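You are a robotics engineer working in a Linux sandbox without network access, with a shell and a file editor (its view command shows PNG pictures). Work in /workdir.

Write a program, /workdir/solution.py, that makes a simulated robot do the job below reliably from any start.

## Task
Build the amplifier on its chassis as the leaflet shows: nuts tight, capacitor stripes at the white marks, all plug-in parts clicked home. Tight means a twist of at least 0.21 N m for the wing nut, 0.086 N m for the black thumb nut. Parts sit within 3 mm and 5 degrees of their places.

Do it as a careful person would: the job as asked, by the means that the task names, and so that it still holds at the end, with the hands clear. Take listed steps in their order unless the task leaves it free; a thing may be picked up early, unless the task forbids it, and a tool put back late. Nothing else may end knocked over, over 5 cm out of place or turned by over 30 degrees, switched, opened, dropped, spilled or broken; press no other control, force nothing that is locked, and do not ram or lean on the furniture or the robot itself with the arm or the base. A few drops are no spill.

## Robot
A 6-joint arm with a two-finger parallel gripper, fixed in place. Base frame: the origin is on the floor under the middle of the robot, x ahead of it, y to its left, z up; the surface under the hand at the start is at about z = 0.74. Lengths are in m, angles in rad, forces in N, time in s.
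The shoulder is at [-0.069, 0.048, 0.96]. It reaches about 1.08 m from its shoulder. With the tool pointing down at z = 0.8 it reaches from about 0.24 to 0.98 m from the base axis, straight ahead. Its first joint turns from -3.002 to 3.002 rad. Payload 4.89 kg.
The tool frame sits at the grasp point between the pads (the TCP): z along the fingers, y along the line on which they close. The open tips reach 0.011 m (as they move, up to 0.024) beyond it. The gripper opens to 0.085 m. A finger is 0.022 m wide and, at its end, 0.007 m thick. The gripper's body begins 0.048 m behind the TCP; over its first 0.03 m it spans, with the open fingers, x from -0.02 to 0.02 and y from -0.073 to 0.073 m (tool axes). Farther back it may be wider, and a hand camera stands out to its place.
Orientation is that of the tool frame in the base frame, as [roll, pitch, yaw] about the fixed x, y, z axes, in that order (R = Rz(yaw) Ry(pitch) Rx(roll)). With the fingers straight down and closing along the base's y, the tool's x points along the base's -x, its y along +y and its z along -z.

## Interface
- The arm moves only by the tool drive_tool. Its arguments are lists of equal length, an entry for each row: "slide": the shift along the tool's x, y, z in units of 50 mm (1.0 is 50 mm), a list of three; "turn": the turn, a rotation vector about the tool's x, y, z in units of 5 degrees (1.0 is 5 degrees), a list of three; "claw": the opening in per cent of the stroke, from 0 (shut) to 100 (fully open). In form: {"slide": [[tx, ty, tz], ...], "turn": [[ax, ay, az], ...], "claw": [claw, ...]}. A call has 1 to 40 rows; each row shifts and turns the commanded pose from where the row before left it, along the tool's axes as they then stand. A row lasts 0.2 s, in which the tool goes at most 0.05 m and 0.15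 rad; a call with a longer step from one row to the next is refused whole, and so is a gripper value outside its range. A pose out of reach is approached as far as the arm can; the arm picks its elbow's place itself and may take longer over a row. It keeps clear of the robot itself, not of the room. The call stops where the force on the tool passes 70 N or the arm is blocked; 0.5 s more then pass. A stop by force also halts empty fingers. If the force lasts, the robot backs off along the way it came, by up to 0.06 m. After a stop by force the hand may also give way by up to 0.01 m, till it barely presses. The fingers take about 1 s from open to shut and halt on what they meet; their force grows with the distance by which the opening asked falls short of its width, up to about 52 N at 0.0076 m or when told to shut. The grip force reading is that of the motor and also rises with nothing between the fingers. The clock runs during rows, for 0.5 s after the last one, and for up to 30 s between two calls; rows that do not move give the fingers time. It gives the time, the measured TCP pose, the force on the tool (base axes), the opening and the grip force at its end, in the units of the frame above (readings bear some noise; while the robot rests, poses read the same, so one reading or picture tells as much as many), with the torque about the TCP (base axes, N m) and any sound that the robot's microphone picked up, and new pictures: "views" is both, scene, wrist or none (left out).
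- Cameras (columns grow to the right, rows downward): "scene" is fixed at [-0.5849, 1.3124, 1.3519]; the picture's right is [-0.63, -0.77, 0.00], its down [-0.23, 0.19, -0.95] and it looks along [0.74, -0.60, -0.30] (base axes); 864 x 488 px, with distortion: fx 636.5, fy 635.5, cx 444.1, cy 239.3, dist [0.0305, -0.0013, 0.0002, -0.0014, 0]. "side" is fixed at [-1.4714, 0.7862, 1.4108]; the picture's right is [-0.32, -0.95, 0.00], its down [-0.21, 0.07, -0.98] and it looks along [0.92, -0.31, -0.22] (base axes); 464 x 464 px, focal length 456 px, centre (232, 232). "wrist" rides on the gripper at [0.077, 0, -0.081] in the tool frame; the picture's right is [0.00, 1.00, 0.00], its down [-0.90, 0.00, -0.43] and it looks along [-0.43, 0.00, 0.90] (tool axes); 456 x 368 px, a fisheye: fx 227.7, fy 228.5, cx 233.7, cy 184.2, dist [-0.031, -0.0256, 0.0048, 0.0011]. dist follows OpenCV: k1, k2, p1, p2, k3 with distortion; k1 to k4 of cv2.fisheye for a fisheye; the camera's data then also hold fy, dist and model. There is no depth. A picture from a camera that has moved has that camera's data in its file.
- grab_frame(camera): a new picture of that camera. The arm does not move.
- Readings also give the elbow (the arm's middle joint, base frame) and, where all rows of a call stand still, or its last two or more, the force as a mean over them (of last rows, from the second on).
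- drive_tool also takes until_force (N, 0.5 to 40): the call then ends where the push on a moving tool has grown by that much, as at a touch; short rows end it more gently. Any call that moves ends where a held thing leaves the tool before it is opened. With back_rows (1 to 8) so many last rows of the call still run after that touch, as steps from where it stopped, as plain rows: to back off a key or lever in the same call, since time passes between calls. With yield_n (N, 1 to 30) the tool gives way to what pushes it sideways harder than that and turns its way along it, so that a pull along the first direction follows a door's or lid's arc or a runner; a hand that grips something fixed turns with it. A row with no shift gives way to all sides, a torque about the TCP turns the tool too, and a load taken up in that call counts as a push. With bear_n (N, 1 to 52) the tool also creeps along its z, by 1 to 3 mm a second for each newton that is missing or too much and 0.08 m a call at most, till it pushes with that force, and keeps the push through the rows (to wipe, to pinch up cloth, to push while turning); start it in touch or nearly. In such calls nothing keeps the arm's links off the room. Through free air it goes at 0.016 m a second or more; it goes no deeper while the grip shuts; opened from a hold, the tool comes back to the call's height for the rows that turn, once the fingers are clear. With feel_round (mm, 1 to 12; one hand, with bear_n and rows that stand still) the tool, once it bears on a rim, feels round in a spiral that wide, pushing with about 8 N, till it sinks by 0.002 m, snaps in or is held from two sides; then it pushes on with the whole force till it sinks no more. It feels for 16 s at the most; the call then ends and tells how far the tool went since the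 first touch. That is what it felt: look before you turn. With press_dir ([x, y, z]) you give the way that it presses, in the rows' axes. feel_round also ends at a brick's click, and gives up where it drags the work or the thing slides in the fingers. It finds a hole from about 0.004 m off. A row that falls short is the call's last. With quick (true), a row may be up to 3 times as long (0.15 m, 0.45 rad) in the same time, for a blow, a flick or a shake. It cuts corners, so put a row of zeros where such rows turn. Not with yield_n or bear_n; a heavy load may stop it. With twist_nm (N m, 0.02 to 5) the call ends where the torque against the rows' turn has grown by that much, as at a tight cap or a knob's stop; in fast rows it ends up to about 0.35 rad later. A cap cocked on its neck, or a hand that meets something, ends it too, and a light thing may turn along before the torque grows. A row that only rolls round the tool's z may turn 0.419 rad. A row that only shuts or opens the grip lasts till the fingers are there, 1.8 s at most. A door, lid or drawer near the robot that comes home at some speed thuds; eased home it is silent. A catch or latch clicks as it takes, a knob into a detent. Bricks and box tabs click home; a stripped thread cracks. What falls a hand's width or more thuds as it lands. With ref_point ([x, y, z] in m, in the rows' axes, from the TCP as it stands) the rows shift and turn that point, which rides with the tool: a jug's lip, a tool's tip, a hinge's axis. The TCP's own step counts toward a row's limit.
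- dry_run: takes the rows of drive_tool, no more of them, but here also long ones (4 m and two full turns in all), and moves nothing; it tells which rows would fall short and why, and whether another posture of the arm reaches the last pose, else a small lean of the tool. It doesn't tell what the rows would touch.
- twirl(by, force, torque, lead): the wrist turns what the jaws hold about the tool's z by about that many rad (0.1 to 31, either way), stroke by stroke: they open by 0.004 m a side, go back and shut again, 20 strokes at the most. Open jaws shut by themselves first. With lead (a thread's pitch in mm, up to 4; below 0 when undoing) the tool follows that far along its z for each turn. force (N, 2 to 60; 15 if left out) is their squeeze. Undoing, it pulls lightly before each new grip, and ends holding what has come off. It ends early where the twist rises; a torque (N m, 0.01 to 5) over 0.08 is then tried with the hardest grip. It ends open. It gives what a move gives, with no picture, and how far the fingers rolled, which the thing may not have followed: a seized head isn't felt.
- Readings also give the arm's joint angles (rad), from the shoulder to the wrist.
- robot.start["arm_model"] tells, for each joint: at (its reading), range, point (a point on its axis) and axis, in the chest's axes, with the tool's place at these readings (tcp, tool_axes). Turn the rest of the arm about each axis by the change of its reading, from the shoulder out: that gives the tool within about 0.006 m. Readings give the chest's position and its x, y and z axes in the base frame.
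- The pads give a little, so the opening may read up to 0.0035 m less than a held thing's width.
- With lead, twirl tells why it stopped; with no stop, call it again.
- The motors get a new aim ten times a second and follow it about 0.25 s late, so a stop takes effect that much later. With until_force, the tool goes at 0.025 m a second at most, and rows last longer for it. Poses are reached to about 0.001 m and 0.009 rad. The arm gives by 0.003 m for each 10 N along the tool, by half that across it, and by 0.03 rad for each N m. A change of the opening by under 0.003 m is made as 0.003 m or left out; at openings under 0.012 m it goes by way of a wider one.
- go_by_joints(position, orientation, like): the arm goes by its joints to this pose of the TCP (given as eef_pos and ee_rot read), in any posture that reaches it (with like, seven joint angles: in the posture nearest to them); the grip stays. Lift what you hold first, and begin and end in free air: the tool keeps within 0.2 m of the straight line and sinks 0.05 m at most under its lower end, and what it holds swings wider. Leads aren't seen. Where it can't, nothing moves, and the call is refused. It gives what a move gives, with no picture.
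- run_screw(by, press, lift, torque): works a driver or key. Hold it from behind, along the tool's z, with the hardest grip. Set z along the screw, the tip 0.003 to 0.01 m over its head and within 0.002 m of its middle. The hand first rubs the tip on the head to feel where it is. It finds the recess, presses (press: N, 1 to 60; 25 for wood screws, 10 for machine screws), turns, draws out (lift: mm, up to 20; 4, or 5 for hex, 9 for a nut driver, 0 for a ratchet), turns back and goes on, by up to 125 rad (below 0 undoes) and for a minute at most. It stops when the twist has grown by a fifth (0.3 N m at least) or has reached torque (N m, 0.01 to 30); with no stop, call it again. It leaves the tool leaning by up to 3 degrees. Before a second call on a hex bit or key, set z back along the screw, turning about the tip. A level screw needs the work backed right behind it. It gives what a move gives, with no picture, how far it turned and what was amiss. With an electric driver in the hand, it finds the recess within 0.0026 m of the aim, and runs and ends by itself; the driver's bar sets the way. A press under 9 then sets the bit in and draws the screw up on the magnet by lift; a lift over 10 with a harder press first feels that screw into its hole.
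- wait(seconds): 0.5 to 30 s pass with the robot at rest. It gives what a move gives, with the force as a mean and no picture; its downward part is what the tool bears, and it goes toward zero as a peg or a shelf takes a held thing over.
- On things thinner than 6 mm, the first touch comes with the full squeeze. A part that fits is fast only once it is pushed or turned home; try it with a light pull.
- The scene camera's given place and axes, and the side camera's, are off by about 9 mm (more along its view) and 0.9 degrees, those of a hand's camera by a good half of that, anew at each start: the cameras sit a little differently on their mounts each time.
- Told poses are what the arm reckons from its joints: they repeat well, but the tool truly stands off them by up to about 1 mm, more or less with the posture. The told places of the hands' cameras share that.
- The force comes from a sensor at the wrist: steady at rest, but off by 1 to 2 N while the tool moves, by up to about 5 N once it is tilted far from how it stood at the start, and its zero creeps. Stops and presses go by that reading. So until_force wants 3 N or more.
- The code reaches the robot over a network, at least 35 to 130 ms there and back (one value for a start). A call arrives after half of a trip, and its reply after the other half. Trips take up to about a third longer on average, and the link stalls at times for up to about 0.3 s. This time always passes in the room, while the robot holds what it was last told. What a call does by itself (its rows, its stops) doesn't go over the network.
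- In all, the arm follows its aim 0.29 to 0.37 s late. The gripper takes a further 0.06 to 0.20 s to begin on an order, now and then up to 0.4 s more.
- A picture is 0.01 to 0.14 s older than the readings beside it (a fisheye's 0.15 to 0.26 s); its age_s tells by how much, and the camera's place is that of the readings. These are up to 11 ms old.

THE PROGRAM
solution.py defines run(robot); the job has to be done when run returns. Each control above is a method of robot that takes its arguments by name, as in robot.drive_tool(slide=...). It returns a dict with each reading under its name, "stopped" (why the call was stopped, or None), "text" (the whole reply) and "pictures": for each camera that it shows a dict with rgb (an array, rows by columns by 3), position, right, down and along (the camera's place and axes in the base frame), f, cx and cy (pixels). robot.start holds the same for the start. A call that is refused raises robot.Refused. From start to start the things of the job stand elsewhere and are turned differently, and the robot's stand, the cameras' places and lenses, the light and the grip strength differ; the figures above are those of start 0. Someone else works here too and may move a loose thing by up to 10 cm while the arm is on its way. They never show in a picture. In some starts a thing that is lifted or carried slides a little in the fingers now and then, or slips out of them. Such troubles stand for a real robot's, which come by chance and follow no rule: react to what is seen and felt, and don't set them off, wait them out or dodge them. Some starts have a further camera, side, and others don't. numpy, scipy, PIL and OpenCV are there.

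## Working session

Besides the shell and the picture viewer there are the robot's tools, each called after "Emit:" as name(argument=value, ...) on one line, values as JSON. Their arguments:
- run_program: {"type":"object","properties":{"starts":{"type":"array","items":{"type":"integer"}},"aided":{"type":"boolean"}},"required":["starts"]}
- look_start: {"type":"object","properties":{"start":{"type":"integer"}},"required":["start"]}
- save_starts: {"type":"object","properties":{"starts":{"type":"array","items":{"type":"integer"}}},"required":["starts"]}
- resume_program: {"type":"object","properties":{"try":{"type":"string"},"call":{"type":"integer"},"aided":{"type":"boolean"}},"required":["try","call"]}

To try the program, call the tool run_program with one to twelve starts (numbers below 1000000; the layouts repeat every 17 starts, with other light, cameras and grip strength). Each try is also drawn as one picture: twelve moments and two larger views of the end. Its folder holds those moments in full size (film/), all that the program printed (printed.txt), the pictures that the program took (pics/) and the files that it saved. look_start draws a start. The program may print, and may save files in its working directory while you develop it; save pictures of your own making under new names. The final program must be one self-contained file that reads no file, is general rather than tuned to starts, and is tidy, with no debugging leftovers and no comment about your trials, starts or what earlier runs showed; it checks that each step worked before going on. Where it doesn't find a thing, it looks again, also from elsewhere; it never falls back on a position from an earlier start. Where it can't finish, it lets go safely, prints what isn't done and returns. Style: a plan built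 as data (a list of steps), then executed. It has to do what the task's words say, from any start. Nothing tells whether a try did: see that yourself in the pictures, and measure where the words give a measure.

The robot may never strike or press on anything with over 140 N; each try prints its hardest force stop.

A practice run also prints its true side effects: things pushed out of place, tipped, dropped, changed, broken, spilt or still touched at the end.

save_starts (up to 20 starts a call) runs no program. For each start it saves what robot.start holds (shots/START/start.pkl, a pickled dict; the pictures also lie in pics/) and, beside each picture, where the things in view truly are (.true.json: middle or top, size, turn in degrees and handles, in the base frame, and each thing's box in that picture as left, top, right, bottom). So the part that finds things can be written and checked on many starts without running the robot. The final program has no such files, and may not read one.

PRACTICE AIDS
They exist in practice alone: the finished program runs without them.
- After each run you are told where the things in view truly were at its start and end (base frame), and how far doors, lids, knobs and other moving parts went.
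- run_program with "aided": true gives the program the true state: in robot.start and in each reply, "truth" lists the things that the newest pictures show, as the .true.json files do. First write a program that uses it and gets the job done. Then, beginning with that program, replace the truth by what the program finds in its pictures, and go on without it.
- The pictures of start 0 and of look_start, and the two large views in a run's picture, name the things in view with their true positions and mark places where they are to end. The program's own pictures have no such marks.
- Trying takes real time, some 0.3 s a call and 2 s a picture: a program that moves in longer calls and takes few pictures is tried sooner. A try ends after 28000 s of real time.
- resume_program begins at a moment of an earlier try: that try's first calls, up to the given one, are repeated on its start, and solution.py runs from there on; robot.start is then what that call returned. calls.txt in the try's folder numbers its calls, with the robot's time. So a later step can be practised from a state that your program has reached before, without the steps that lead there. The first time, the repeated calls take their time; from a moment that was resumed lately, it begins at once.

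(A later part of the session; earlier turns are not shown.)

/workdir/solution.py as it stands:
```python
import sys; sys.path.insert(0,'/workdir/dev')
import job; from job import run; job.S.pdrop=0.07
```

```bash
cd /workdir; cat src/p20*.py; cat dev/job.py; cat dev/ed.py dev/build.py
```

```text
# ---------------------------------------------------------------- pictures

class Lens:
    """What all pictures of the hand camera share: its told place on the tool, and its error."""

    def __init__(self):
        self.told_in_tool, self.readings = CAMERA_IN_TOOL, 0
        self.error = np.eye(4)

    def note(self, tool, told):
        """Averages the told place over the readings, which are noisy."""
        self.readings += 1
        offset = as_six(inverse(tool @ self.told_in_tool) @ told)
        self.told_in_tool = self.told_in_tool @ nudge(offset / self.readings)


class View:
    """A picture of the hand camera. earlier is a view from the same place to compare it with."""

    def __init__(self, picture, lens, gap):
        self.lens, self.gap = lens, gap
        self.raw = np.asarray(picture['rgb'])
        self.focal = np.array([picture['f'], picture.get('fy', picture['f'])])
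        self.centre = np.array([picture['cx'], picture['cy']])
        self.bend = np.r_[np.asarray(picture['dist'])[3::-1], 1.0]
        axes = np.array([picture[name] for name in ('right', 'down', 'along')], float).T
        self.told = shift(*picture['position'])
        self.told[:3, :3] = Rotation.from_matrix(axes).as_matrix()
        self.tint = self.bench_colour() / COLOURS[BENCH]
        self.images, self.paints, self.earlier = {}, None, None

    def bench_colour(self):
        """How the lit wood of the bench comes out in this picture."""
        colours = cv2.blur(self.raw, (3, 3))[:260:3, ::3].reshape(-1, 3) + 1.0
        red, green, blue = colours.T
        wood = colours[(red > 60) & (np.abs(green / red - 0.85) < 0.13)
                       & (np.abs(blue / green - 0.76) < 0.16)]
        if len(wood) < 100:
            return COLOURS[BENCH]
        return np.median(wood[wood[:, 0] > 0.9 * np.median(wood[:, 0])], axis=0)

    @property
    def pose(self):
        return self.told @ self.lens.error

    @property
    def tool(self):
        return self.told @ inverse(self.lens.told_in_tool)

    @property
    def eye(self):
        return place_of(self.pose)

    def image(self, scale=1):
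        """The picture in neutral light, smoothed for reading it at every scale-th pixel."""
        if scale not in self.images:
            sigma = math.hypot(0.45, 0.8 * math.sqrt(scale ** 2 - 1))
            self.images[scale] = cv2.GaussianBlur(np.float32(self.raw / self.tint), (0, 0), sigma)
        return self.images[scale]

    def project(self, local):
        radius = np.hypot(local[..., 0], local[..., 1])
        angle = np.arctan2(radius, local[..., 2])
        bent = angle * np.polyval(self.bend, np.minimum(angle, 1.4) ** 2) / np.maximum(radius, 1e-9)
        return self.centre + self.focal * local[..., :2] * bent[..., None]

    def pixels(self, points):
        return self.project(carry(inverse(self.pose), points))

    def rays(self, pixels):
        flat = (pixels - self.centre) / self.focal
        bent = angle = np.maximum(np.linalg.norm(flat, axis=-1, keepdims=True), 1e-9)
        for _ in range(6):
            angle = bent / np.polyval(self.bend, np.minimum(angle, 1.4) ** 2)
        return np.concatenate([flat / bent * np.sin(angle), np.cos(angle)], -1) @ self.pose[:3, :3].T

    def on_level(self, pixels, height):
        ways = self.rays(np.asarray(pixels, float))
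        return self.eye + ways * (height - self.eye[2]) / np.minimum(ways[..., 2:], -1e-3)

    def shows(self, pixels, margin=5):
        """Which pixels lie in the lens's circle and clear of the gripper's body."""
        rows, columns = self.raw.shape[:2]
        u, v = pixels[..., 0], pixels[..., 1]
        aside = np.abs(u - self.centre[0])
        return ((np.minimum(u, v) > margin) & (u < columns - margin) & (v < rows - 45 - margin)
                & (lengths(pixels - self.centre) < 0.96 * self.focal[0] - margin)
                & ((v < 268 - margin) | (aside < 1050 * self.gap - 5)))

    def sample(self, pixels, scale=1):
        grid = pixels.astype(np.float32)
        return cv2.remap(self.image(scale), grid[..., 0], grid[..., 1], cv2.INTER_CUBIC,
                         borderMode=cv2.BORDER_REPLICATE)


# ---------------------------------------------------------------- fitting models to pictures

TAPS = np.arange(-3.0, 3.1)
FINE_TAPS = np.arange(-4.75, 4.8, 0.5)
APART = np.abs(FINE_TAPS[:, None] - FINE_TAPS)
BLUR = np.exp(-0.5 * ((TAPS[:, None] - FINE_TAPS) / 0.8) ** 2)
BLUR /= BLUR.sum(1, keepdims=True)
GRAIN = np.eye(3 * len(TAPS)) * 3.0 ** 2
MIDDLING = np.tile(0.7 * COLOURS[BENCH], len(TAPS))
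ANYTHING = GRAIN + np.kron(BLUR @ np.exp(-APART / 25) @ BLUR.T, 55 ** 2 + np.eye(3) * 22 ** 2)


def appearance(scene, eye, ways):
    """The colour, paint and face that a scene shows along each of some rays."""
    _, paint, face, normal = trace(scene, eye, ways.reshape(-1, 3))
    colour = COLOURS[paint] * (0.68 + 0.32 * np.maximum(normal[:, 2:], 0))
    return colour.reshape(ways.shape), paint.reshape(ways.shape[:-1]), face.reshape(ways.shape[:-1])


def log_density(error, covariance):
    misfit = ((error @ np.linalg.inv(covariance)) * error).sum(-1)
    return (-0.5 * (8 + error.shape[-1]) * np.log1p(misfit / 8)
            - 0.5 * np.linalg.slogdet(covariance)[1][..., None])


def profile_odds(seen, colour, paint, face):
    """The log-likelihood of the colours seen across edges, given how a scene appears there."""
    alike = (face[:, :, None] == face[:, None, :]) * np.exp(-0.5 * (APART / 12) ** 2)
    cover = GRAIN + np.kron(BLUR @ alike @ BLUR.T, np.eye(3) * 7 ** 2)
    for change in (0.3 * colour, np.repeat(GLOSS[paint][..., None], 3, -1)):
        effect = np.einsum('tf,nfc->ntcf', BLUR, change).reshape(len(colour), len(GRAIN), -1)
        cover += effect @ alike @ effect.transpose(0, 2, 1)
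    return log_density(seen - (BLUR @ colour).reshape(len(colour), 1, -1), cover)


class Edges:
    """How well a view bears out a model's edges, for each shift across each of them.

    The colours across an edge are taken as a Gaussian process around the model's colours, which
    lets every face vary in shade and gloss. The evidence is its odds against an arbitrary picture
    and, if strict, also against the scene without the model.
    """

    def __init__(self, view, solids, pose, around=(), scale=1, reach=3, spacing=3.5, strict=False):
        self.view = view
        eye = view.eye
        step = spacing * scale * length(place_of(pose) - eye) / view.focal[0]
        found = [s.edges(carry(inverse(pose), eye), step) for s in solids if s.sharp]
        points, ways = np.vstack([f[0] for f in found]), np.vstack([f[1] for f in found])
        world = carry(pose, points)
        pixels = view.pixels(world)
        along = view.pixels(carry(pose, points + ways * MM)) - pixels
        across = unit(along) @ [[0, 1], [-1, 0]]
        scene = [(solids, pose), (finger_solids(view.gap), view.tool), *around]
        far = lengths(world - eye)
        keep = np.flatnonzero(view.shows(pixels) & (lengths(along) * far > 0.07))
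        keep = keep[trace(scene, eye, unit(world[keep] - eye))[0] > far[keep] - 0.3 * MM]
        taps = view.rays(pixels[keep, None] + across[keep, None] * FINE_TAPS[:, None] * scale)
        looks = [appearance(some, eye, taps) for some in (scene, scene[1:])[:1 + strict]]
        _, paint, face = looks[0]
        half = len(FINE_TAPS) // 2
        good = (face[:, half - 1] != face[:, half]) & ~(paint[:, 3:-3] == HAND).any(1)
        keep = keep[good]
        self.points, self.pixels, self.across = points[keep], pixels[keep], across[keep]
        self.shifts = np.arange(-reach, reach + 0.1, 0.5) * scale
        self.scale = scale
        self.evidence = np.zeros((0, len(self.shifts)))
        if len(keep):
            seen = self.profiles(reach)
            own, *rivals = (profile_odds(seen, *(part[good] for part in look)) for look in looks)
            self.evidence = own - np.max([log_density(seen - MIDDLING, ANYTHING), *rivals], 0)

    def profiles(self, reach):
        """The picture's colours across each edge point, for each shift."""
        offsets = np.arange(TAPS[0] - reach, TAPS[-1] + reach + 0.1, 0.5) * self.scale
        line = self.view.sample(self.pixels[:, None] + self.across[:, None] * offsets[:, None], self.scale)
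        windows = np.arange(len(self.shifts))[:, None] + 2 * np.arange(len(TAPS))
        return line[:, windows].reshape(len(line), len(self.shifts), -1)

    def support(self, shifts):
        """The bounded evidence of every edge point at these shifts (points along the last axis)."""
        index = np.rint((shifts - self.shifts[0]) / (0.5 * self.scale)).astype(int)
        index = np.clip(index, 0, len(self.shifts) - 1)
        return np.tanh(self.evidence / 8)[np.arange(len(self.evidence)), index]

    def score(self):
        return float(self.support(np.zeros(len(self.evidence))).sum() / (len(self.evidence) + 3))

    def best_slide(self):
        """The shift of the whole model in the picture that fits best, and its score."""
        steps = self.shifts[::2]
        slides = np.array([s for s in itertools.product(steps, steps) if length(s) <= steps[-1]])
        scores = self.support(slides @ self.across.T).sum(1) / (len(self.evidence) + 3)
        return slides[scores.argmax()], float(scores.max())

    def matches(self, predicted, slack):
        """The likeliest shift of each edge point near the predicted one, and its weight."""
        rows = np.arange(len(self.evidence))
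        pull = 0.5 * ((self.shifts - predicted[:, None]) / (slack * self.scale)) ** 2
        best = np.clip((self.evidence - pull).argmax(1), 1, len(self.shifts) - 2)
        before, peak, after = (self.evidence[rows, best + k] for k in (-1, 0, 1))
        bend = np.maximum(2 * peak - before - after, 1e-6)
        within = np.clip((after - before) / (2 * bend), -1, 1)
        weight = bend / (bend + 1.5) / (1 + np.exp(-np.clip(peak / 2, -20, 20)))
        return self.shifts[best] + within * 0.5 * self.scale, weight * (np.abs(within) < 1)

    def predicted(self, camera_from_model):
        moved = self.view.project(carry(camera_from_model, self.points)) - self.pixels
        return (moved * self.across).sum(1)


def settle(edge_sets, poses_for, leeway, values=None):
    """The values for which poses_for(values), one pose of the model in each view's camera frame,
    fits the edges best. leeway is how far each value is expected to lie from zero."""
    leeway = np.asarray(leeway, float)
    values = np.zeros(len(leeway)) if values is None else values

    def predict(trial):
        return [e.predicted(pose) for e, pose in zip(edge_sets, poses_for(trial))]

    scale = np.concatenate([np.full(len(e.points), e.scale) for e in edge_sets])
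    base = np.concatenate(predict(values))
    slopes = np.array([(np.concatenate(predict(values + 1e-5 * axis)) - base) / 1e-5
                       for axis in np.eye(len(values))]).T / scale[:, None]
    for slack in (2.0, 1.2, 0.8, 0.5, 0.4, 0.4):
        predicted = predict(values)
        found = [e.matches(p, slack) for e, p in zip(edge_sets, predicted)]
        error = (np.concatenate([f[0] for f in found]) - np.concatenate(predicted)) / scale
        weight = np.concatenate([f[1] for f in found]) / (1 + (error / slack) ** 2) / 0.6 ** 2
        normal = slopes.T @ (slopes * weight[:, None]) + np.diag(leeway ** -2)
        values = values + np.linalg.solve(normal, slopes.T @ (weight * error) - values / leeway ** 2)
    return values


def moved(pose, values, pivot, axes=np.eye(3)):
    """The pose, shifted and turned about a point by six values along some axes."""
    return shift(*axes @ values[:3]) @ turned_about(pose, pivot, axes @ values[3:])


def middle_of(solids):
    corners = np.vstack([solid.corners for solid in solids])
    return (corners.min(0) + corners.max(0)) / 2


ON_LEVEL = (0.01, 0.01, 1e-6, 1e-6, 1e-6, 0.3)
ASKEW = (0.01, 0.01, 0.004, 0.15, 0.15, 0.3)
COARSE_TO_FINE = ((2, 3), (1, 3), (1, 2))
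WIDE_TO_FINE = ((3, 4), *COARSE_TO_FINE)


def fit_pose(views, solids, pose, leeway=ON_LEVEL, around=(), stages=COARSE_TO_FINE, axes=np.eye(3),
             strict=False):
    """The pose near the given one that fits the views best, and its score from -1 to 1."""
    pivot, values = carry(pose, middle_of(solids)), np.zeros(6)

    def poses_for(trial):
        return [inverse(view.pose) @ moved(pose, trial, pivot, axes) for view in views]

    for scale, reach in stages:
        edges = [Edges(view, solids, moved(pose, values, pivot, axes), around, scale, reach,
                       strict=strict) for view in views]
        values = settle(edges, poses_for, leeway, values)
    support = np.concatenate([e.support(e.predicted(p)) for e, p in zip(edges, poses_for(values))])
    return moved(pose, values, pivot, axes), float(support.sum() / (len(support) + 3))


def slid_into_place(view, solids, pose, around=(), scale=2, reach=5):
    """The pose after the level shift that fits the view best, and its score."""
    slide, score = Edges(view, solids, pose, around, scale, reach, spacing=2.5).best_slide()
    middle = carry(pose, middle_of(solids))
    return shift(*view.on_level(view.pixels(middle) + slide, middle[2]) - middle) @ pose, score


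def fit_lens(lens, sightings):
    """Finds where the camera truly sits from (views, solids, pose) of things that stand still.

    Returns the things' poses.
    """
    poses = [pose for _, _, pose in sightings]
    leeway = [0.005] * 3 + [0.02] * 3 + [0.01, 0.01, 0.005, 1e-6, 1e-6, 0.1] * len(poses)
    pairs = [(k, view) for k, (views, _, _) in enumerate(sightings) for view in views]
    for scale, reach in ((2, 4), (1.5, 3), (1, 3), (1, 2)):
        def things(trial):
            return [moved(pose, trial[6 * k + 6:6 * k + 12], place_of(pose))
                    for k, pose in enumerate(poses)]

        def poses_for(trial):
            placed, error = things(trial), lens.error @ nudge(trial[:6])
            return [inverse(view.told @ error) @ placed[k] for k, view in pairs]

        values = settle([Edges(view, sightings[k][1], poses[k], (), scale, reach, spacing=5)
                         for k, view in pairs], poses_for, leeway)
        poses, lens.error = things(values), lens.error @ nudge(values[:6])
    return poses
"""dev wrapper: logs, overlays, states for resuming"""
import lib, io, traceback, builtins
from lib import *
S=G(dict(seen={},n=0,clock=0,truth=[],fits=[],b=None,k=0,t0=time.time(),hook=None,drop=False,times=4,pdrop=0,drops={},rng=np.random.default_rng()))
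def log(*a): open('log.txt','a').write(f'{S.n} '+' '.join(str(x) for x in a)+'\n')
def r1(x,k=1): return np.round(np.array(x,float)*k,1).tolist()
class Proxy:
    def __init__(s,r): s.r=r; s.start=r.start; s.Refused=r.Refused
    def __getattr__(s,name):
        def call(**k):
            drop=name=='drive_tool' and S.drop and len(k['claw'])>=7
            if drop:
                n=len(k['claw']); i=int(S.rng.integers(0,max(1,n-5))); S.drop=False; k['claw']=(k['claw'][:i]+[min(100,S.b.handler.move.opening/STROKE*100+30)]*40)[:min(n,i+7)]
                for a in ('slide','turn'): k[a]=k[a][:len(k['claw'])]
            S.n+=1; o=getattr(s.r,name)(**k); S.last=o
            if drop or 'left the tool' in (o.get('stopped') or ''): S.seen={}
            if drop: o['stopped']='TEST DROP: the held thing left the tool'
            S.clock=o.get('clock',S.clock)
            if name=='grab_frame': S.truth=o.get('truth',[]); S.pic=S.n; S.seen.update({(u['name'],*np.round(u['centre'],2)):u for u in S.truth})
            if o.get('stopped') and 'twist_nm' not in k: log('  stop:',o['stopped'][:60],r1(o['ft_force']),o['finger_gap'])
            if o.get('heard'): log('  heard:',o['heard'])
            return o
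        return call
_fit=lib.fit_pose
def fit_pose_(views,solids,pose,leeway=ON_LEVEL,around=(),*a,**k):
    if k.get('strict'): return _fit(views,solids,pose,leeway,around,*a,**k)
    P,f=_fit(views,solids,pose,leeway,around,*a,**k); S.fits.append((views,solids,pose,P,f,around)); del S.fits[:-5]; return P,f
lib.fit_pose=fit_pose_
def draw(name,views,solids,P,around):
    try: cv2.imwrite(f'o{S.n:04d}_{name.replace(" ","")}.jpg',np.hstack([overlay(v,solids,P,around,size=300,label=f'{S.n} {name}') for v in views]))
    except Exception as e: log('draw',e)
def vs_truth(t):
    c=[u for u in S.truth if length(np.array(u['centre'])-t.middle)<.025]
    if not c: return ''
    u=min(c,key=lambda u:length(np.array(u['centre'])-t.middle)); return f"| true {u['name'][-9:]} d{r1(t.middle-u['centre'],1e3)} tilt {u['tilt']}"+(f" dyaw {(heading(t.pose[:3,0])/DEG-u['yaw']+180)%360-180:.1f}" if t.kind is CAPACITOR and u['tilt']<9 else '')
def wrap(cls,name):
    def deco(f):
        old=getattr(cls,name); setattr(cls,name,lambda s,*a,**k:f(old,s,*a,**k))
    return deco
def inch(s,p): return r1(carry(inverse(S.b.scout.chassis.pose),p),1e3)
@wrap(Pilot,'travel')
def _(old,s,*a,**k):
    if s.held and S.pdrop and not S.drops.get(S.left) and S.rng.random()<S.pdrop: S.drop=True
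    armed=S.drop
    try: return old(s,*a,**k)
    finally:
        if armed and not S.drop: S.drops[S.left]=1
        S.drop=False
@wrap(Arm,'look')
def _(old,s):
    v=old(s); v.name=str(S.n); open('views.txt','a').write(f'{S.n} {v.gap}\n'); return v
@wrap(Scout,'take_stock')
def _(old,s):
    old(s); pickle.dump(s.arm.lens,open('lens.pkl','wb')); log('stock',round(time.time()-S.t0),'s level',r1(s.world.level-.74,1e3),'mount',r1(as_six(s.arm.lens.error),1e3),[(t.kind.name[:7],round(float(t.likeness),2)) for t in s.world.things])
@wrap(Scout,'examine')
def _(old,s,t):
    k,m,p0=t.kind,t.middle,t.pose; V=old(s,t)
    if t.fell: P_(open(f'ex{S.n:04d}.pkl','wb')).dump((S.b,V,t,p0,list(S.truth)))
    log(f' examine {k.name}->{t.kind.name} merit {t.merit:.2f} at',inch(s,t.middle),'moved',r1(t.middle-m,1e3),'z',r1(t.pose[2,:3]),'DOUBT'*bool(t.doubted),vs_truth(t))
    draw('ex '+t.kind.name,V,t.kind.solids,t.pose,s.world.scene(t.middle,[t])); return V
@wrap(Scout,'enter')
def _(old,s,views,kinds):
    before=list(s.world.things); t0=time.time(); old(s,views,kinds)
    if S.k: log(' enter',len(views),'views',kinds[0].name,[(round(float(t.likeness),2),inch(s,t.middle)) for t in s.world.things if t not in before],f'{time.time()-t0:.0f}s')
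@wrap(Scout,'revisit')
def _(old,s,e):
    V=old(s,e); log('  FALL at',inch(s,s.fall),'truly',[(inch(s,np.array(u['centre'])),u['tilt']) for u in S.seen.values() if TRUE.get(u['name']) is PLAN[S.left].kind])
    P_(open(f"fall{S.n:04d}.pkl","wb")).dump((S.b,V,PLAN[S.left].kind,list(S.seen.values()))); return V
View.__getstate__=lambda s:{**s.__dict__,'images':{},'paints':None}
@wrap(Handler,'take')
def _(old,s,t,m,views):
    log(f' take cost {m.cost:.2f} lean {lean_of(m.source@m.hold)/DEG:.0f}/{lean_of(m.goal@m.hold)/DEG:.0f} w{m.width*1e3:.0f} tip',r1(carry(m.hold,[0,0,tip_depth(m.width)]),1e3)); old(s,t,m,views)
    V,so,P0,P,f,ar=S.fits[-1]; log('   hover',r1(t.kind.middle_at(P)-t.kind.middle_at(P0),1e3),f'{f:.2f} last {Edges(V[-1],so,P,ar).score():.2f} gap',s.arm.gap,'F',r1(s.arm.force))
@wrap(Handler,'measure_hold')
def _(old,s,v):
    S.fits.clear()
    try: return old(s,v)
    finally:
        k=s.pilot.held.kind; txt=[]
        for V,so,P0,P,f,ar in S.fits:
            R=v.tool[:3,:3].T; txt+=[r1(R@(k.middle_at(P)-k.middle_at(P0)),1e3),r1(R@as_six(P@inverse(P0))[3:],1/DEG),f'{f:.2f}']
        if S.fits: draw('hold '+k.name,V,so,S.fits[0][3],ar); log('  hold',*txt,vs_truth(Thing(k,S.fits[0][3])))
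@wrap(Builder,'line_up')
def _(old,s,step,base,seat):
    try:
        S.goal=g=old(s,step,base,seat); e=inverse(g)@s.handler.held_pose; log('  lined up: off',r1((step.kind.middle_at(s.handler.held_pose)-step.kind.middle_at(g))@base.pose[:3,:3],1e3)[:2],r1(as_six(e)[3:],1e3)); return g
    finally:
        V,so,P0,P,f,ar=S.fits[-1] if S.fits else [None]*6
        if so is base.kind.solids: log('  base',r1((place_of(P@seat)-place_of(P0@seat))@P[:3,:3],1e3),f'{f:.2f}'); draw('base',V,so,P,ar)
@wrap(Handler,'sink')
def _(old,s,depth,limit,step):
    L=[]; go=s.pilot.go; z0=s.arm.pose[2,3]
    def go_(*a,**k):
        go(*a,**k); h=(s.held_pose[2,3]-S.goal[2,3]) if s.pilot.held and limit!=2 else s.arm.pose[2,3]-z0
        L.append(f'{h*1e3:.1f}:{s.push:.0f}'+('*' if s.snapped else ''))
    s.pilot.go=go_
    try: old(s,depth,limit,step)
    finally: del s.pilot.go; log('  sink',' '.join(L[-14:]),'F',r1(s.arm.force))
@wrap(Handler,'feel_round')
def _(old,s,f):
    p=s.held_pose; old(s,f); log('  FEEL',r1((place_of(s.held_pose)-place_of(p))@S.b.scout.chassis.pose[:3,:3],1e3),f'h {(s.held_pose[2,3]-S.goal[2,3])*1e3:.1f} push {s.push:.0f}','snap'*s.snapped)
@wrap(Handler,'press')
def _(old,s,*a):
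    log('  PRESS'); r=old(s,*a); log('  pressed',r); return r
@wrap(Builder,'stroke')
def _(old,s,*a):
    r=old(s,*a); log('  span',r1(r[1:],1/DEG)); return r
@wrap(Builder,'tighten')
def _(old,s,*a):
    T=[]; st=s.arm.steady_twist; s.arm.steady_twist=lambda:(T.append(st()),T[-1])[1]; r=None
    L=[]; fo=s.arm.follow
    def fo_(p,**k):
        ok=fo(p,**k)
        if p and k.get('loaded'): L.append(f"{'Q' if 'twist_nm' in k else ''}{s.arm.twist:.2f}{'' if ok else '!' if 'torque' in s.arm.stopped else '?'}")
        return ok
    s.arm.follow=fo_
    try: r=old(s,*a); return r
    finally: del s.arm.steady_twist,s.arm.follow; log('  strokes',len(L),' '.join(L[-24:]),'F',r1(s.arm.force)); log('  turned',r and (round(r[0],1),r[1]),'twists',np.round(T,2).tolist()[-16:],len(T),'gap',s.arm.gap)
class P_(pickle.Pickler):
    def persistent_id(s,o):
        if isinstance(o,Kind): return o.name
        if isinstance(o,Proxy) or (callable(o) and getattr(o,'__name__','')=='take_'): return 'robot'
def dump(b):
    P_(open(f'st{S.n:04d}.pkl','wb')).dump((b,S.n,S.k,S.left))
@wrap(Builder,'do')
def _(old,s,step):
    S.k+=1; S.left=PLAN.index(step); dump(s); log(f'== {step.name} clock {S.clock:.0f} real {time.time()-S.t0:.0f}'); return old(s,step)
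def print_(*a):
    t=' '.join(map(str,a))
    if not t.startswith('Done'): log('!!',t); builtins.print(S.n,t.replace('Setback: ','')[:80])
lib.print=print_
def run(robot,state=None,upto=None):
    proxy=Proxy(robot); left=list(PLAN)
    try:
        if state:
            class U(pickle.Unpickler):
                def persistent_load(s,i): return proxy if i=='robot' else KINDS[i]
            b,S.n,S.k,first=U(open(state,'rb')).load(); S.b=b; left=left[first:upto]; ok=True; shim(b)
        else: S.b=b=Builder(proxy,PLAN); ok=b.attempt(b.scout.take_stock,times=2); left=left[:upto]
        if S.hook: S.hook(b)
        while ok and left:
            if not b.attempt(b.do,left[0],times=S.times):
                print_('FAILED',left[0].name)
                if left[0].kind in (BOARD,CONTROL) or b.pilot.held: break
                b.scout.fall=None; b.world.snags=[]
                for t in b.world.things: t.fell=False
                if left[0].kind in (PAD,RING,DISC): left[:]=[left[0]]+PLAN[4:]
            left.pop(0)
        if not left and upto: S.left=upto; dump(b); return
        b.leave(); print_('left:',len(left),left[0].name if left else '','real',round(time.time()-S.t0))
        if not left:
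            v=b.pilot.look_from(b.scout.within_reach(camera_at(carry(b.scout.chassis.pose,(0,-.07,.25)),heading(b.scout.chassis.pose[:3,1])))); cv2.imwrite('final.png',v.raw[...,::-1])
    except Exception: print_('CRASH'); builtins.print(traceback.format_exc()[-700:]); log(traceback.format_exc())
def sub(f,a,b):
    f='/workdir/src/'+[n for n in __import__('os').listdir('/workdir/src') if n.startswith(f)][0] if f[0]=='p' else f
    s=open(f).read(); assert s.count(a)==1,(f,a,s.count(a)); open(f,'w').write(s.replace(a,b))
def between(f,a,z,b):
    f='/workdir/src/'+[n for n in __import__('os').listdir('/workdir/src') if n.startswith(f)][0] if f[0]=='p' else f
    s=open(f).read(); assert s.count(a)==1,(f,a,s.count(a)); i=s.index(a); j=s.index(z,i) if z else len(s); open(f,'w').write(s[:i]+b+s[j:])
import glob
parts=[open(f).read().strip('\n') for f in sorted(glob.glob('/workdir/src/p*.py'))]
open('/workdir/solution.py','w').write('\n\n\n'.join(parts)+'\n')
```

```bash
cd /workdir; ls runs | tail -15; awk '$1>=930 && $1<=1010' runs/050_start97/log.txt | cut -c1-220; sed -n '978,995p' runs/050_start97/calls.txt | cut -c1-260
```

```text
048_start89
048_start93
049_start84
050_start100
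050_start101
050_start102
050_start103
050_start104
050_start105
050_start94
050_start95
050_start96
050_start97
050_start98
050_start99
935    hover [0.0, 0.0, 0.0] 0.45 last 0.32 gap 0.032 F [-0.5, -0.3, -0.6]
939   hold [-0.8, -0.2, -0.1] [0.0, -0.0, -0.2] 0.03 [1.3, -0.4, -3.2] [0.3, 0.0, -0.6] 0.16 | true amic fuse d[1.6, -0.1, -0.6] tilt 162
940   lined up: off [0.2, -0.3] [0.6, -0.3, -1.0]
940   base [0.1, 0.4, 0.0] 0.64
945   sink 5.9:-0 4.7:-0 4.0:1 3.7:2 F [-0.8, -0.5, 2.3]
948   PRESS
966   sink -0.9:0 -2.0:0 -3.1:0 -3.5:2 -3.7:5 -3.8:5 -4.3:7 -4.6:10 -4.7:11 -4.8:13 -6.0:13 -6.1:15 -6.1:18 -6.2:20 F [-4.5, -3.4, 20.2]
975 !! Setback: the fuse does not click home.
976 == back fuse clock 1743 real 2225
982  examine fuse->fuse merit 1.02 at [-18.4, -19.5, 33.4] moved [0.1, -0.4, -2.5] z [1.0, 0.0, 0.1]  | true amic fuse d[1.3, -0.7, -0.4] tilt 159
982  take cost 1.90 lean 10/15 w6 tip [-1.6, -0.0, 8.2]
990   stop: stopped in row 5: the force on the tool passed its limit at  [-0.2, -0.9, 0.4] 0.0
991 !! Setback: the fuse does not come up in the fingers.
992 !! FAILED back fuse
992 == front fuse clock 1782 real 2258
1002  enter 3 views fuse [] 1s
1002  examine fuse->fuse merit 0.43 at [-16.5, -10.6, 13.1] moved [7.5, 5.0, -20.3] z [1.0, 0.0, 0.0] DOUBT | true amic fuse d[8.8, 4.3, -20.7] tilt 126
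1008  examine fuse->fuse merit 0.76 at [474.0, -112.9, 13.1] moved [0.3, 0.1, 0.0] z [1.0, -0.0, 0.0]  | true amic fuse d[1.5, -0.8, 0.3] tilt 15
1008  take cost -0.43 lean 0/0 w32 tip [-1.0, 0.0, 16.0]
978 1745.1 s grab_frame
979 1750.2 s drive_tool
980 1750.2 s grab_frame
981 1759.4 s drive_tool
982 1759.4 s grab_frame
983 1768.0 s drive_tool
984 1768.1 s grab_frame
985 1769.0 s drive_tool
986 1771.9 s drive_tool
987 1773.3 s drive_tool
988 1774.7 s drive_tool
989 1776.0 s drive_tool
990 1777.4 s drive_tool
991 1778.6 s drive_tool
992 1782.3 s drive_tool
993 1786.0 s drive_tool
994 1786.0 s grab_frame
995 1788.7 s drive_tool
```

```bash
cd /workdir; cat src/p30*.py
```

```text
# ---------------------------------------------------------------- the kit (millimetres)

UPRIGHT, INVERTED = np.eye(4), turn(math.pi * X)
X_UP, X_DOWN = turn(-90 * DEG * Y), turn(90 * DEG * Y)
Y_UP, Y_DOWN = turn(90 * DEG * X), turn(-90 * DEG * X)
SPINS = 24


class Grip:
    """Two opposite faces of a part: the axis through them, their distance and their extent.

    The pads must cover the least share of that extent. A grip with a cost is a makeshift for a
    part that lies far off or close to another. One with a dip is for faces so low that the tips
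    may bear on what the part lies on.
    """

    def __init__(self, axis, width, corner, opposite, least=0.25, cost=0.0, dip=0.0):
        self.axis, self.width, self.least, self.cost, self.dip = axis, width * MM, least, cost, dip * MM
        self.opening = min(STROKE, self.width + 0.007)
        steps = [np.linspace(a, b, 1 if a == b else 7) for a, b in zip(corner, opposite)]
        self.patch = np.array(list(itertools.product(*steps))) * MM


@dataclass(eq=False)
class Kind:
    """A part's frame has its origin under its middle and z along the way it is put on.

    colours: the paints to look out for; stances: the ways it can rest; twins: how many turns about
    z leave it the same; two_ended: so does turning it over; cylinder: it can be gripped from all
    round; rests: how high over the bench it may be laid out; sure: the merit that close views of
    it must reach; squeeze: how far under its width the fingers are told to shut; tilts: the angles
    about x (degrees) from which it rights itself; tumbles: more ways it can rest after a fall;
    cradled: what it rests on is as wide as itself, so the fingers have to stay over that.
    """
    name: str
    colours: str
    solids: list
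    grips: list = ()
    stances: tuple = (UPRIGHT,)
    twins: int = 1
    two_ended: bool = False
    cylinder: bool = False
    rests: tuple = (0.0,)
    sure: float = 0.5
    squeeze: float = 0.01
    tilts: tuple = (0,)
    tumbles: tuple = ()
    cradled: bool = False

    def __post_init__(self):
        self.corners = np.vstack([solid.corners for solid in self.solids])
        self.middle = (self.corners.min(0) + self.corners.max(0)) / 2
        self.radius = lengths(self.corners - self.middle).max()
        self.skin = np.vstack([solid.edges(np.ones(3), 0.014)[0] for solid in self.solids])
        self.core = np.vstack([solid.middle + share * (solid.corners - solid.middle)
                               for solid in self.solids for share in (0.45, 0.8)])

    def middle_at(self, pose):
        return carry(pose, self.middle)

    def lowest(self, pose):
        return carry(pose, self.corners)[:, 2].min()

    def highest(self, pose):
        return carry(pose, self.corners)[:, 2].max()

    def resting(self, orientation, place, level):
        """The pose with this orientation whose middle is over a place and that rests on a level."""
        pose = shift(*-self.middle_at(orientation)) @ orientation
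        return shift(place[0], place[1], level - self.lowest(pose)) @ pose

    def turned_over(self, pose):
        return pose @ turned_about(UPRIGHT, self.middle * Z, math.pi * X)

    def same_as(self, pose):
        """All poses in which the part fills the same place."""
        ends = [pose] + [self.turned_over(pose)] * self.two_ended
        return [end @ turn(k * math.tau / self.twins * Z) for end in ends for k in range(self.twins)]


DARK, PALE = 'black navy', 'steel grey white fins paper chassis'
STUDS = [(x, y) for x in (-96, 96) for y in (-61, 61)]
BOARD_X, BOLT_X = 47, -118
WING_OUTLINE = np.array([(1.2, 5), (8.7, 5), (15.8, 11), (15.6, 16), (6, 16)])
STRIPE = [(5.8, -2.65), (11.7, -4.7), (12.5, 0), (11.7, 4.7), (5.8, 2.65)]
STRIPE_TOP = 40.2
POTS = (-20, 5, 30)

CHASSIS = Kind('chassis', 'chassis', [
    Solid('chassis', (323, 163), (4, 8.2), sharp=False),
    Solid('chassis', (323.8, 3), (4, 38.7), (0, 80.7)),
    Solid('chassis', (323.8, 3), (4, 17.2), (0, -80.7)),
    *[Solid('chassis', (3, 158.4), (4, 17.2), (x, 0)) for x in (-160.4, 160.4)],
    *[Solid('brass', 9.3, (8, 20), (BOARD_X + x, y)) for x, y in STUDS],
    *[Solid('steel', 3.5, (20, 27.5), (BOARD_X + x, y)) for x, y in STUDS],
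    Solid('steel', 3.2, (8, 53), (BOLT_X, 0)),
    *[Solid(paint, 9.4, (82.2, 93.8), (27.9, 50 + 24 * k), axis=1)
      for k, paint in enumerate(('red', 'black', 'red', 'black'))]])
PAD = Kind('rubber pad', DARK, [Solid('black', 56, (0, 4), bore=6.3)],
           [Grip(Y, 56, (0, 0, 0), (0, 0, 4), dip=1.5)],
           twins=SPINS, two_ended=True, cylinder=True, rests=(0.02, 0.0), sure=0.7, squeeze=0.006)
RING = Kind('ring transformer', 'orange red', [
    Solid('orange', 57.5, (0.6, 29.3), bore=10, sharp=False), Solid('black', 23.4, (0, 29.9), bore=7.6)],
    [Grip(Y, 57.5, (0, 0, 8), (0, 0, 22))], twins=SPINS, two_ended=True, cylinder=True)
DISC = Kind('clamp disc', PALE, [Solid('steel', 48, (0, 4), bore=6.2)],
            [Grip(Y, 48, (0, 0, 0), (0, 0, 4), dip=1.5)],
            twins=SPINS, two_ended=True, cylinder=True, rests=(0.02, 0.0), sure=0.6, squeeze=0.006)
WING_NUT = Kind('wing nut', PALE, [
    Solid('steel', 12, (0, 9), bore=4), Solid('steel', WING_OUTLINE, (-1.75, 1.75), axis=1),
    Solid('steel', WING_OUTLINE[::-1] * (1, -1), (-1.75, 1.75), axis=1)],
    [Grip(X, 32, (0, -4, 11.5), (0, 4, 15.5), least=0.7),
     Grip(X, 32, (0, -1.5, 11.5), (0, 1.5, 15.5), least=0.5, cost=2),
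     *[Grip(turn(skew * DEG * Z)[:3, 0], 32, (0, -1.5, 11.5), (0, 1.5, 15.5), least=0.9, cost=2, dip=1.3)
       for skew in (-8, 8)],
     Grip(Z, 16, (-8, -1.5, 8), (8, 1.5, 8), least=0.8, cost=2),
     Grip(Y, 3.5, (-8, 0, 11), (8, 0, 16), least=0.6, cost=2)],
    (*[Y_UP @ turn(roll * DEG * Z) for roll in (-16, 16, 0)], UPRIGHT),
    twins=2, sure=0.36, tilts=(0, -15, 15, -30, 30), tumbles=(turn(124 * DEG * X), INVERTED))
BOARD = Kind('main board', 'green', [
    Solid('green', (210, 140), (0, 2)),
    *[Solid('black', 32, (2, 10), (-15, y), bore=26) for y in (-40, 40)],
    *[Solid('white', (5, 10), (2, 10), (3, y)) for y in (-40, 40)],
    Solid('fins', (20, 12), (2, 26), (-15, 0)),
    Solid('black', (36, 20), (2, 8), (-66, 28), bore=(30, 14)),
    Solid('black', (38, 38), (2, 5), (-66, -30)),
    *[Solid('steel', size, (5, top), (-66 + end * x, fuse + y)) for end in (-1, 1) for fuse in (-41, -19)
      for size, top, x, y in (((6, 2.9), 12.3, 13, -5.2), ((6, 2.9), 12.3, 13, 5.2),
                              ((6, 6.5), 9, 13, 0), ((2.2, 7.2), 11.9, 17.8, 0))],
    *[Solid('white', (10, 48), (2, 10), (x, 30), bore=(3, 41)) for x in (30, 68)],
    *[Solid('white', (15, 29), (2, 7), (x, -34), bore=(9, 23)) for x in (22, 74)]],
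    [Grip(Y, 12, (-25, 0, 10), (-5, 0, 26)), Grip(X, 20, (-15, -6, 10), (-15, 6, 26))])
THUMB_NUT = Kind('thumb nut', DARK, [
    Solid('black', 8.8, (0, 8.4), bore=4.3), Solid('black', 15.2, (8.4, 18.6)),
    Solid('black', 13.2, (18.6, 20), bore=4.3)],
    [Grip(Y, 15.6, (0, 0, 8.5), (0, 0, 20)), Grip(Z, 20, (-3, -3, 10), (3, 3, 10), cost=2)],
    (X_UP, UPRIGHT, INVERTED), twins=SPINS, cylinder=True, sure=0.77)
FUSE = Kind('fuse', PALE, [
    Solid('white', 5.8, (6.7, 25.3)), Solid('steel', 6.2, (0, 6.7)), Solid('steel', 6.2, (25.3, 32))],
    [Grip(Z, 32, (-2, -2, 16), (2, 2, 16)), Grip(Y, 6, (-2, 0, 14), (2, 0, 18), cost=2)], (X_UP,),
    twins=SPINS, two_ended=True, cylinder=True, rests=(0.01, 0.0), squeeze=0.005, cradled=True)
RELAY = Kind('relay', 'blue', [Solid('black', (28.8, 12.8), (0, 3.5)), Solid('blue', (28.3, 12), (3.5, 26.3))],
             [Grip(X, 29, (0, -6, 8), (0, 6, 27)), Grip(Y, 13, (-10, 0, 8), (10, 0, 27)),
              Grip(Z, 26.6, (-8, -5, 13.3), (8, 5, 13.3), cost=2)],
             (Y_UP, UPRIGHT, X_UP, INVERTED), twins=2)
COVER = Kind('fuse cover', 'yellow gold', [Solid('yellow', (44.8, 44.8), (0, 18.4))],
             [Grip(Y, 45, (-10, 0, 4), (10, 0, 19))], twins=4, tumbles=(X_UP, INVERTED))
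CAPACITOR = Kind('capacitor', f'{DARK} {PALE}', [
    Solid('navy', 23.9, (0, 39)), Solid('navy', 25, (4, 4.01), sharp=False),
    Solid('white', STRIPE, (1.5, STRIPE_TOP))],
    [Grip(Y, 24.4, (0, 0, 10), (0, 0, 40)), Grip(Z, 40, (-6, -6, 20), (6, 6, 20), cost=2)],
    (X_UP, UPRIGHT, INVERTED), cylinder=True, sure=0.3)
CARD = Kind('amplifier card', f'red gold {PALE}', [
    Solid('gold', (2, 40.3), (0.1, 8.6)), Solid('red', (2, 50.1), (8.6, 43.6)),
    Solid('fins', (3, 38.2), (15.6, 43.5), (2.5, 0)), Solid('black', (2.6, 16), (20, 36), (-2.3, 0)),
    *[Solid('fins', (6.6, 1.4), (15.6, 43.5), (7.3, 4.6 * k), sharp=abs(k) == 4) for k in range(-4, 5)]],
    [Grip(Y, 38, (4, 0, 20), (10.5, 0, 40)), Grip(Y, 50, (-1, 0, 20), (1, 0, 40), cost=2),
     Grip(Z, 43.6, (-1, -8, 21.8), (1, 8, 21.8), cost=2)], (X_UP, X_DOWN), sure=0.35)
CONTROL = Kind('control board', 'blue', [
    Solid('blue', (80, 30), (9, 11)), Solid('yellow', (7, 22), (11, 21), (-35, 0)),
    *[Solid('black', (8, 22), (0, 9), (x, 0)) for x in (-26, 26)],
    *[Solid('steel', (13, 13), (11, 18.4), (x, 0)) for x in POTS],
    *[Solid('steel', 6, (18.4, 31), (x, 0)) for x in POTS]],
    [Grip(Y, 13, (-1, 0, 12.5), (11, 0, 18.4)), Grip(X, 6, (5, 0, 20), (5, 0, 31), cost=2),
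     Grip(X, 80, (0, -12, 10), (0, 12, 10), cost=2)],
    sure=0.4, tilts=(0, -30, 30), tumbles=tuple(turn(roll * DEG * X) for roll in (-124, -68, 68, 124)))
GREY_KNOB, ORANGE_KNOB = (
    Kind(f'{paint} knob', colours,
         [Solid(paint, 15.6, (0, 10.4), bore=6.4), Solid(paint, 14.4, (10.4, 14.9))],
         [Grip(Y, 16, (0, 0, 2), (0, 0, 12)), Grip(Z, 15, (-4, -4, 7.5), (4, 4, 7.5), cost=2)],
         twins=SPINS, cylinder=True, tilts=(0, 15, 30), tumbles=(X_UP, INVERTED))
    for paint, colours in (('grey', f'navy {PALE}'), ('orange', 'orange red')))

CARD_RACK = Kind('card rack', 'wood', [
    Solid('wood', (90, 64), (0, 8)),
    *[Solid('wood', (9.6, 48.5), (8, 16), (x, 0), bore=(3, 42)) for x in (-27.5, 17.5)],
    *[Solid('wood', (6, 24), (8, 24), (x, 0)) for x in (-19.7, 25.3)]])
STAND = Kind('stand of pad and disc', 'wood', [
    Solid('wood', (138, 60), (0, 8)), *[Solid('wood', 28, (8, 20), (x, 0)) for x in (-42.5, 42.5)]])
LEAFLET = Kind('leaflet', 'paper', [Solid('paper', [(0, 0), (190, 0), (146, 265)], (-212, 212), axis=0)])
```

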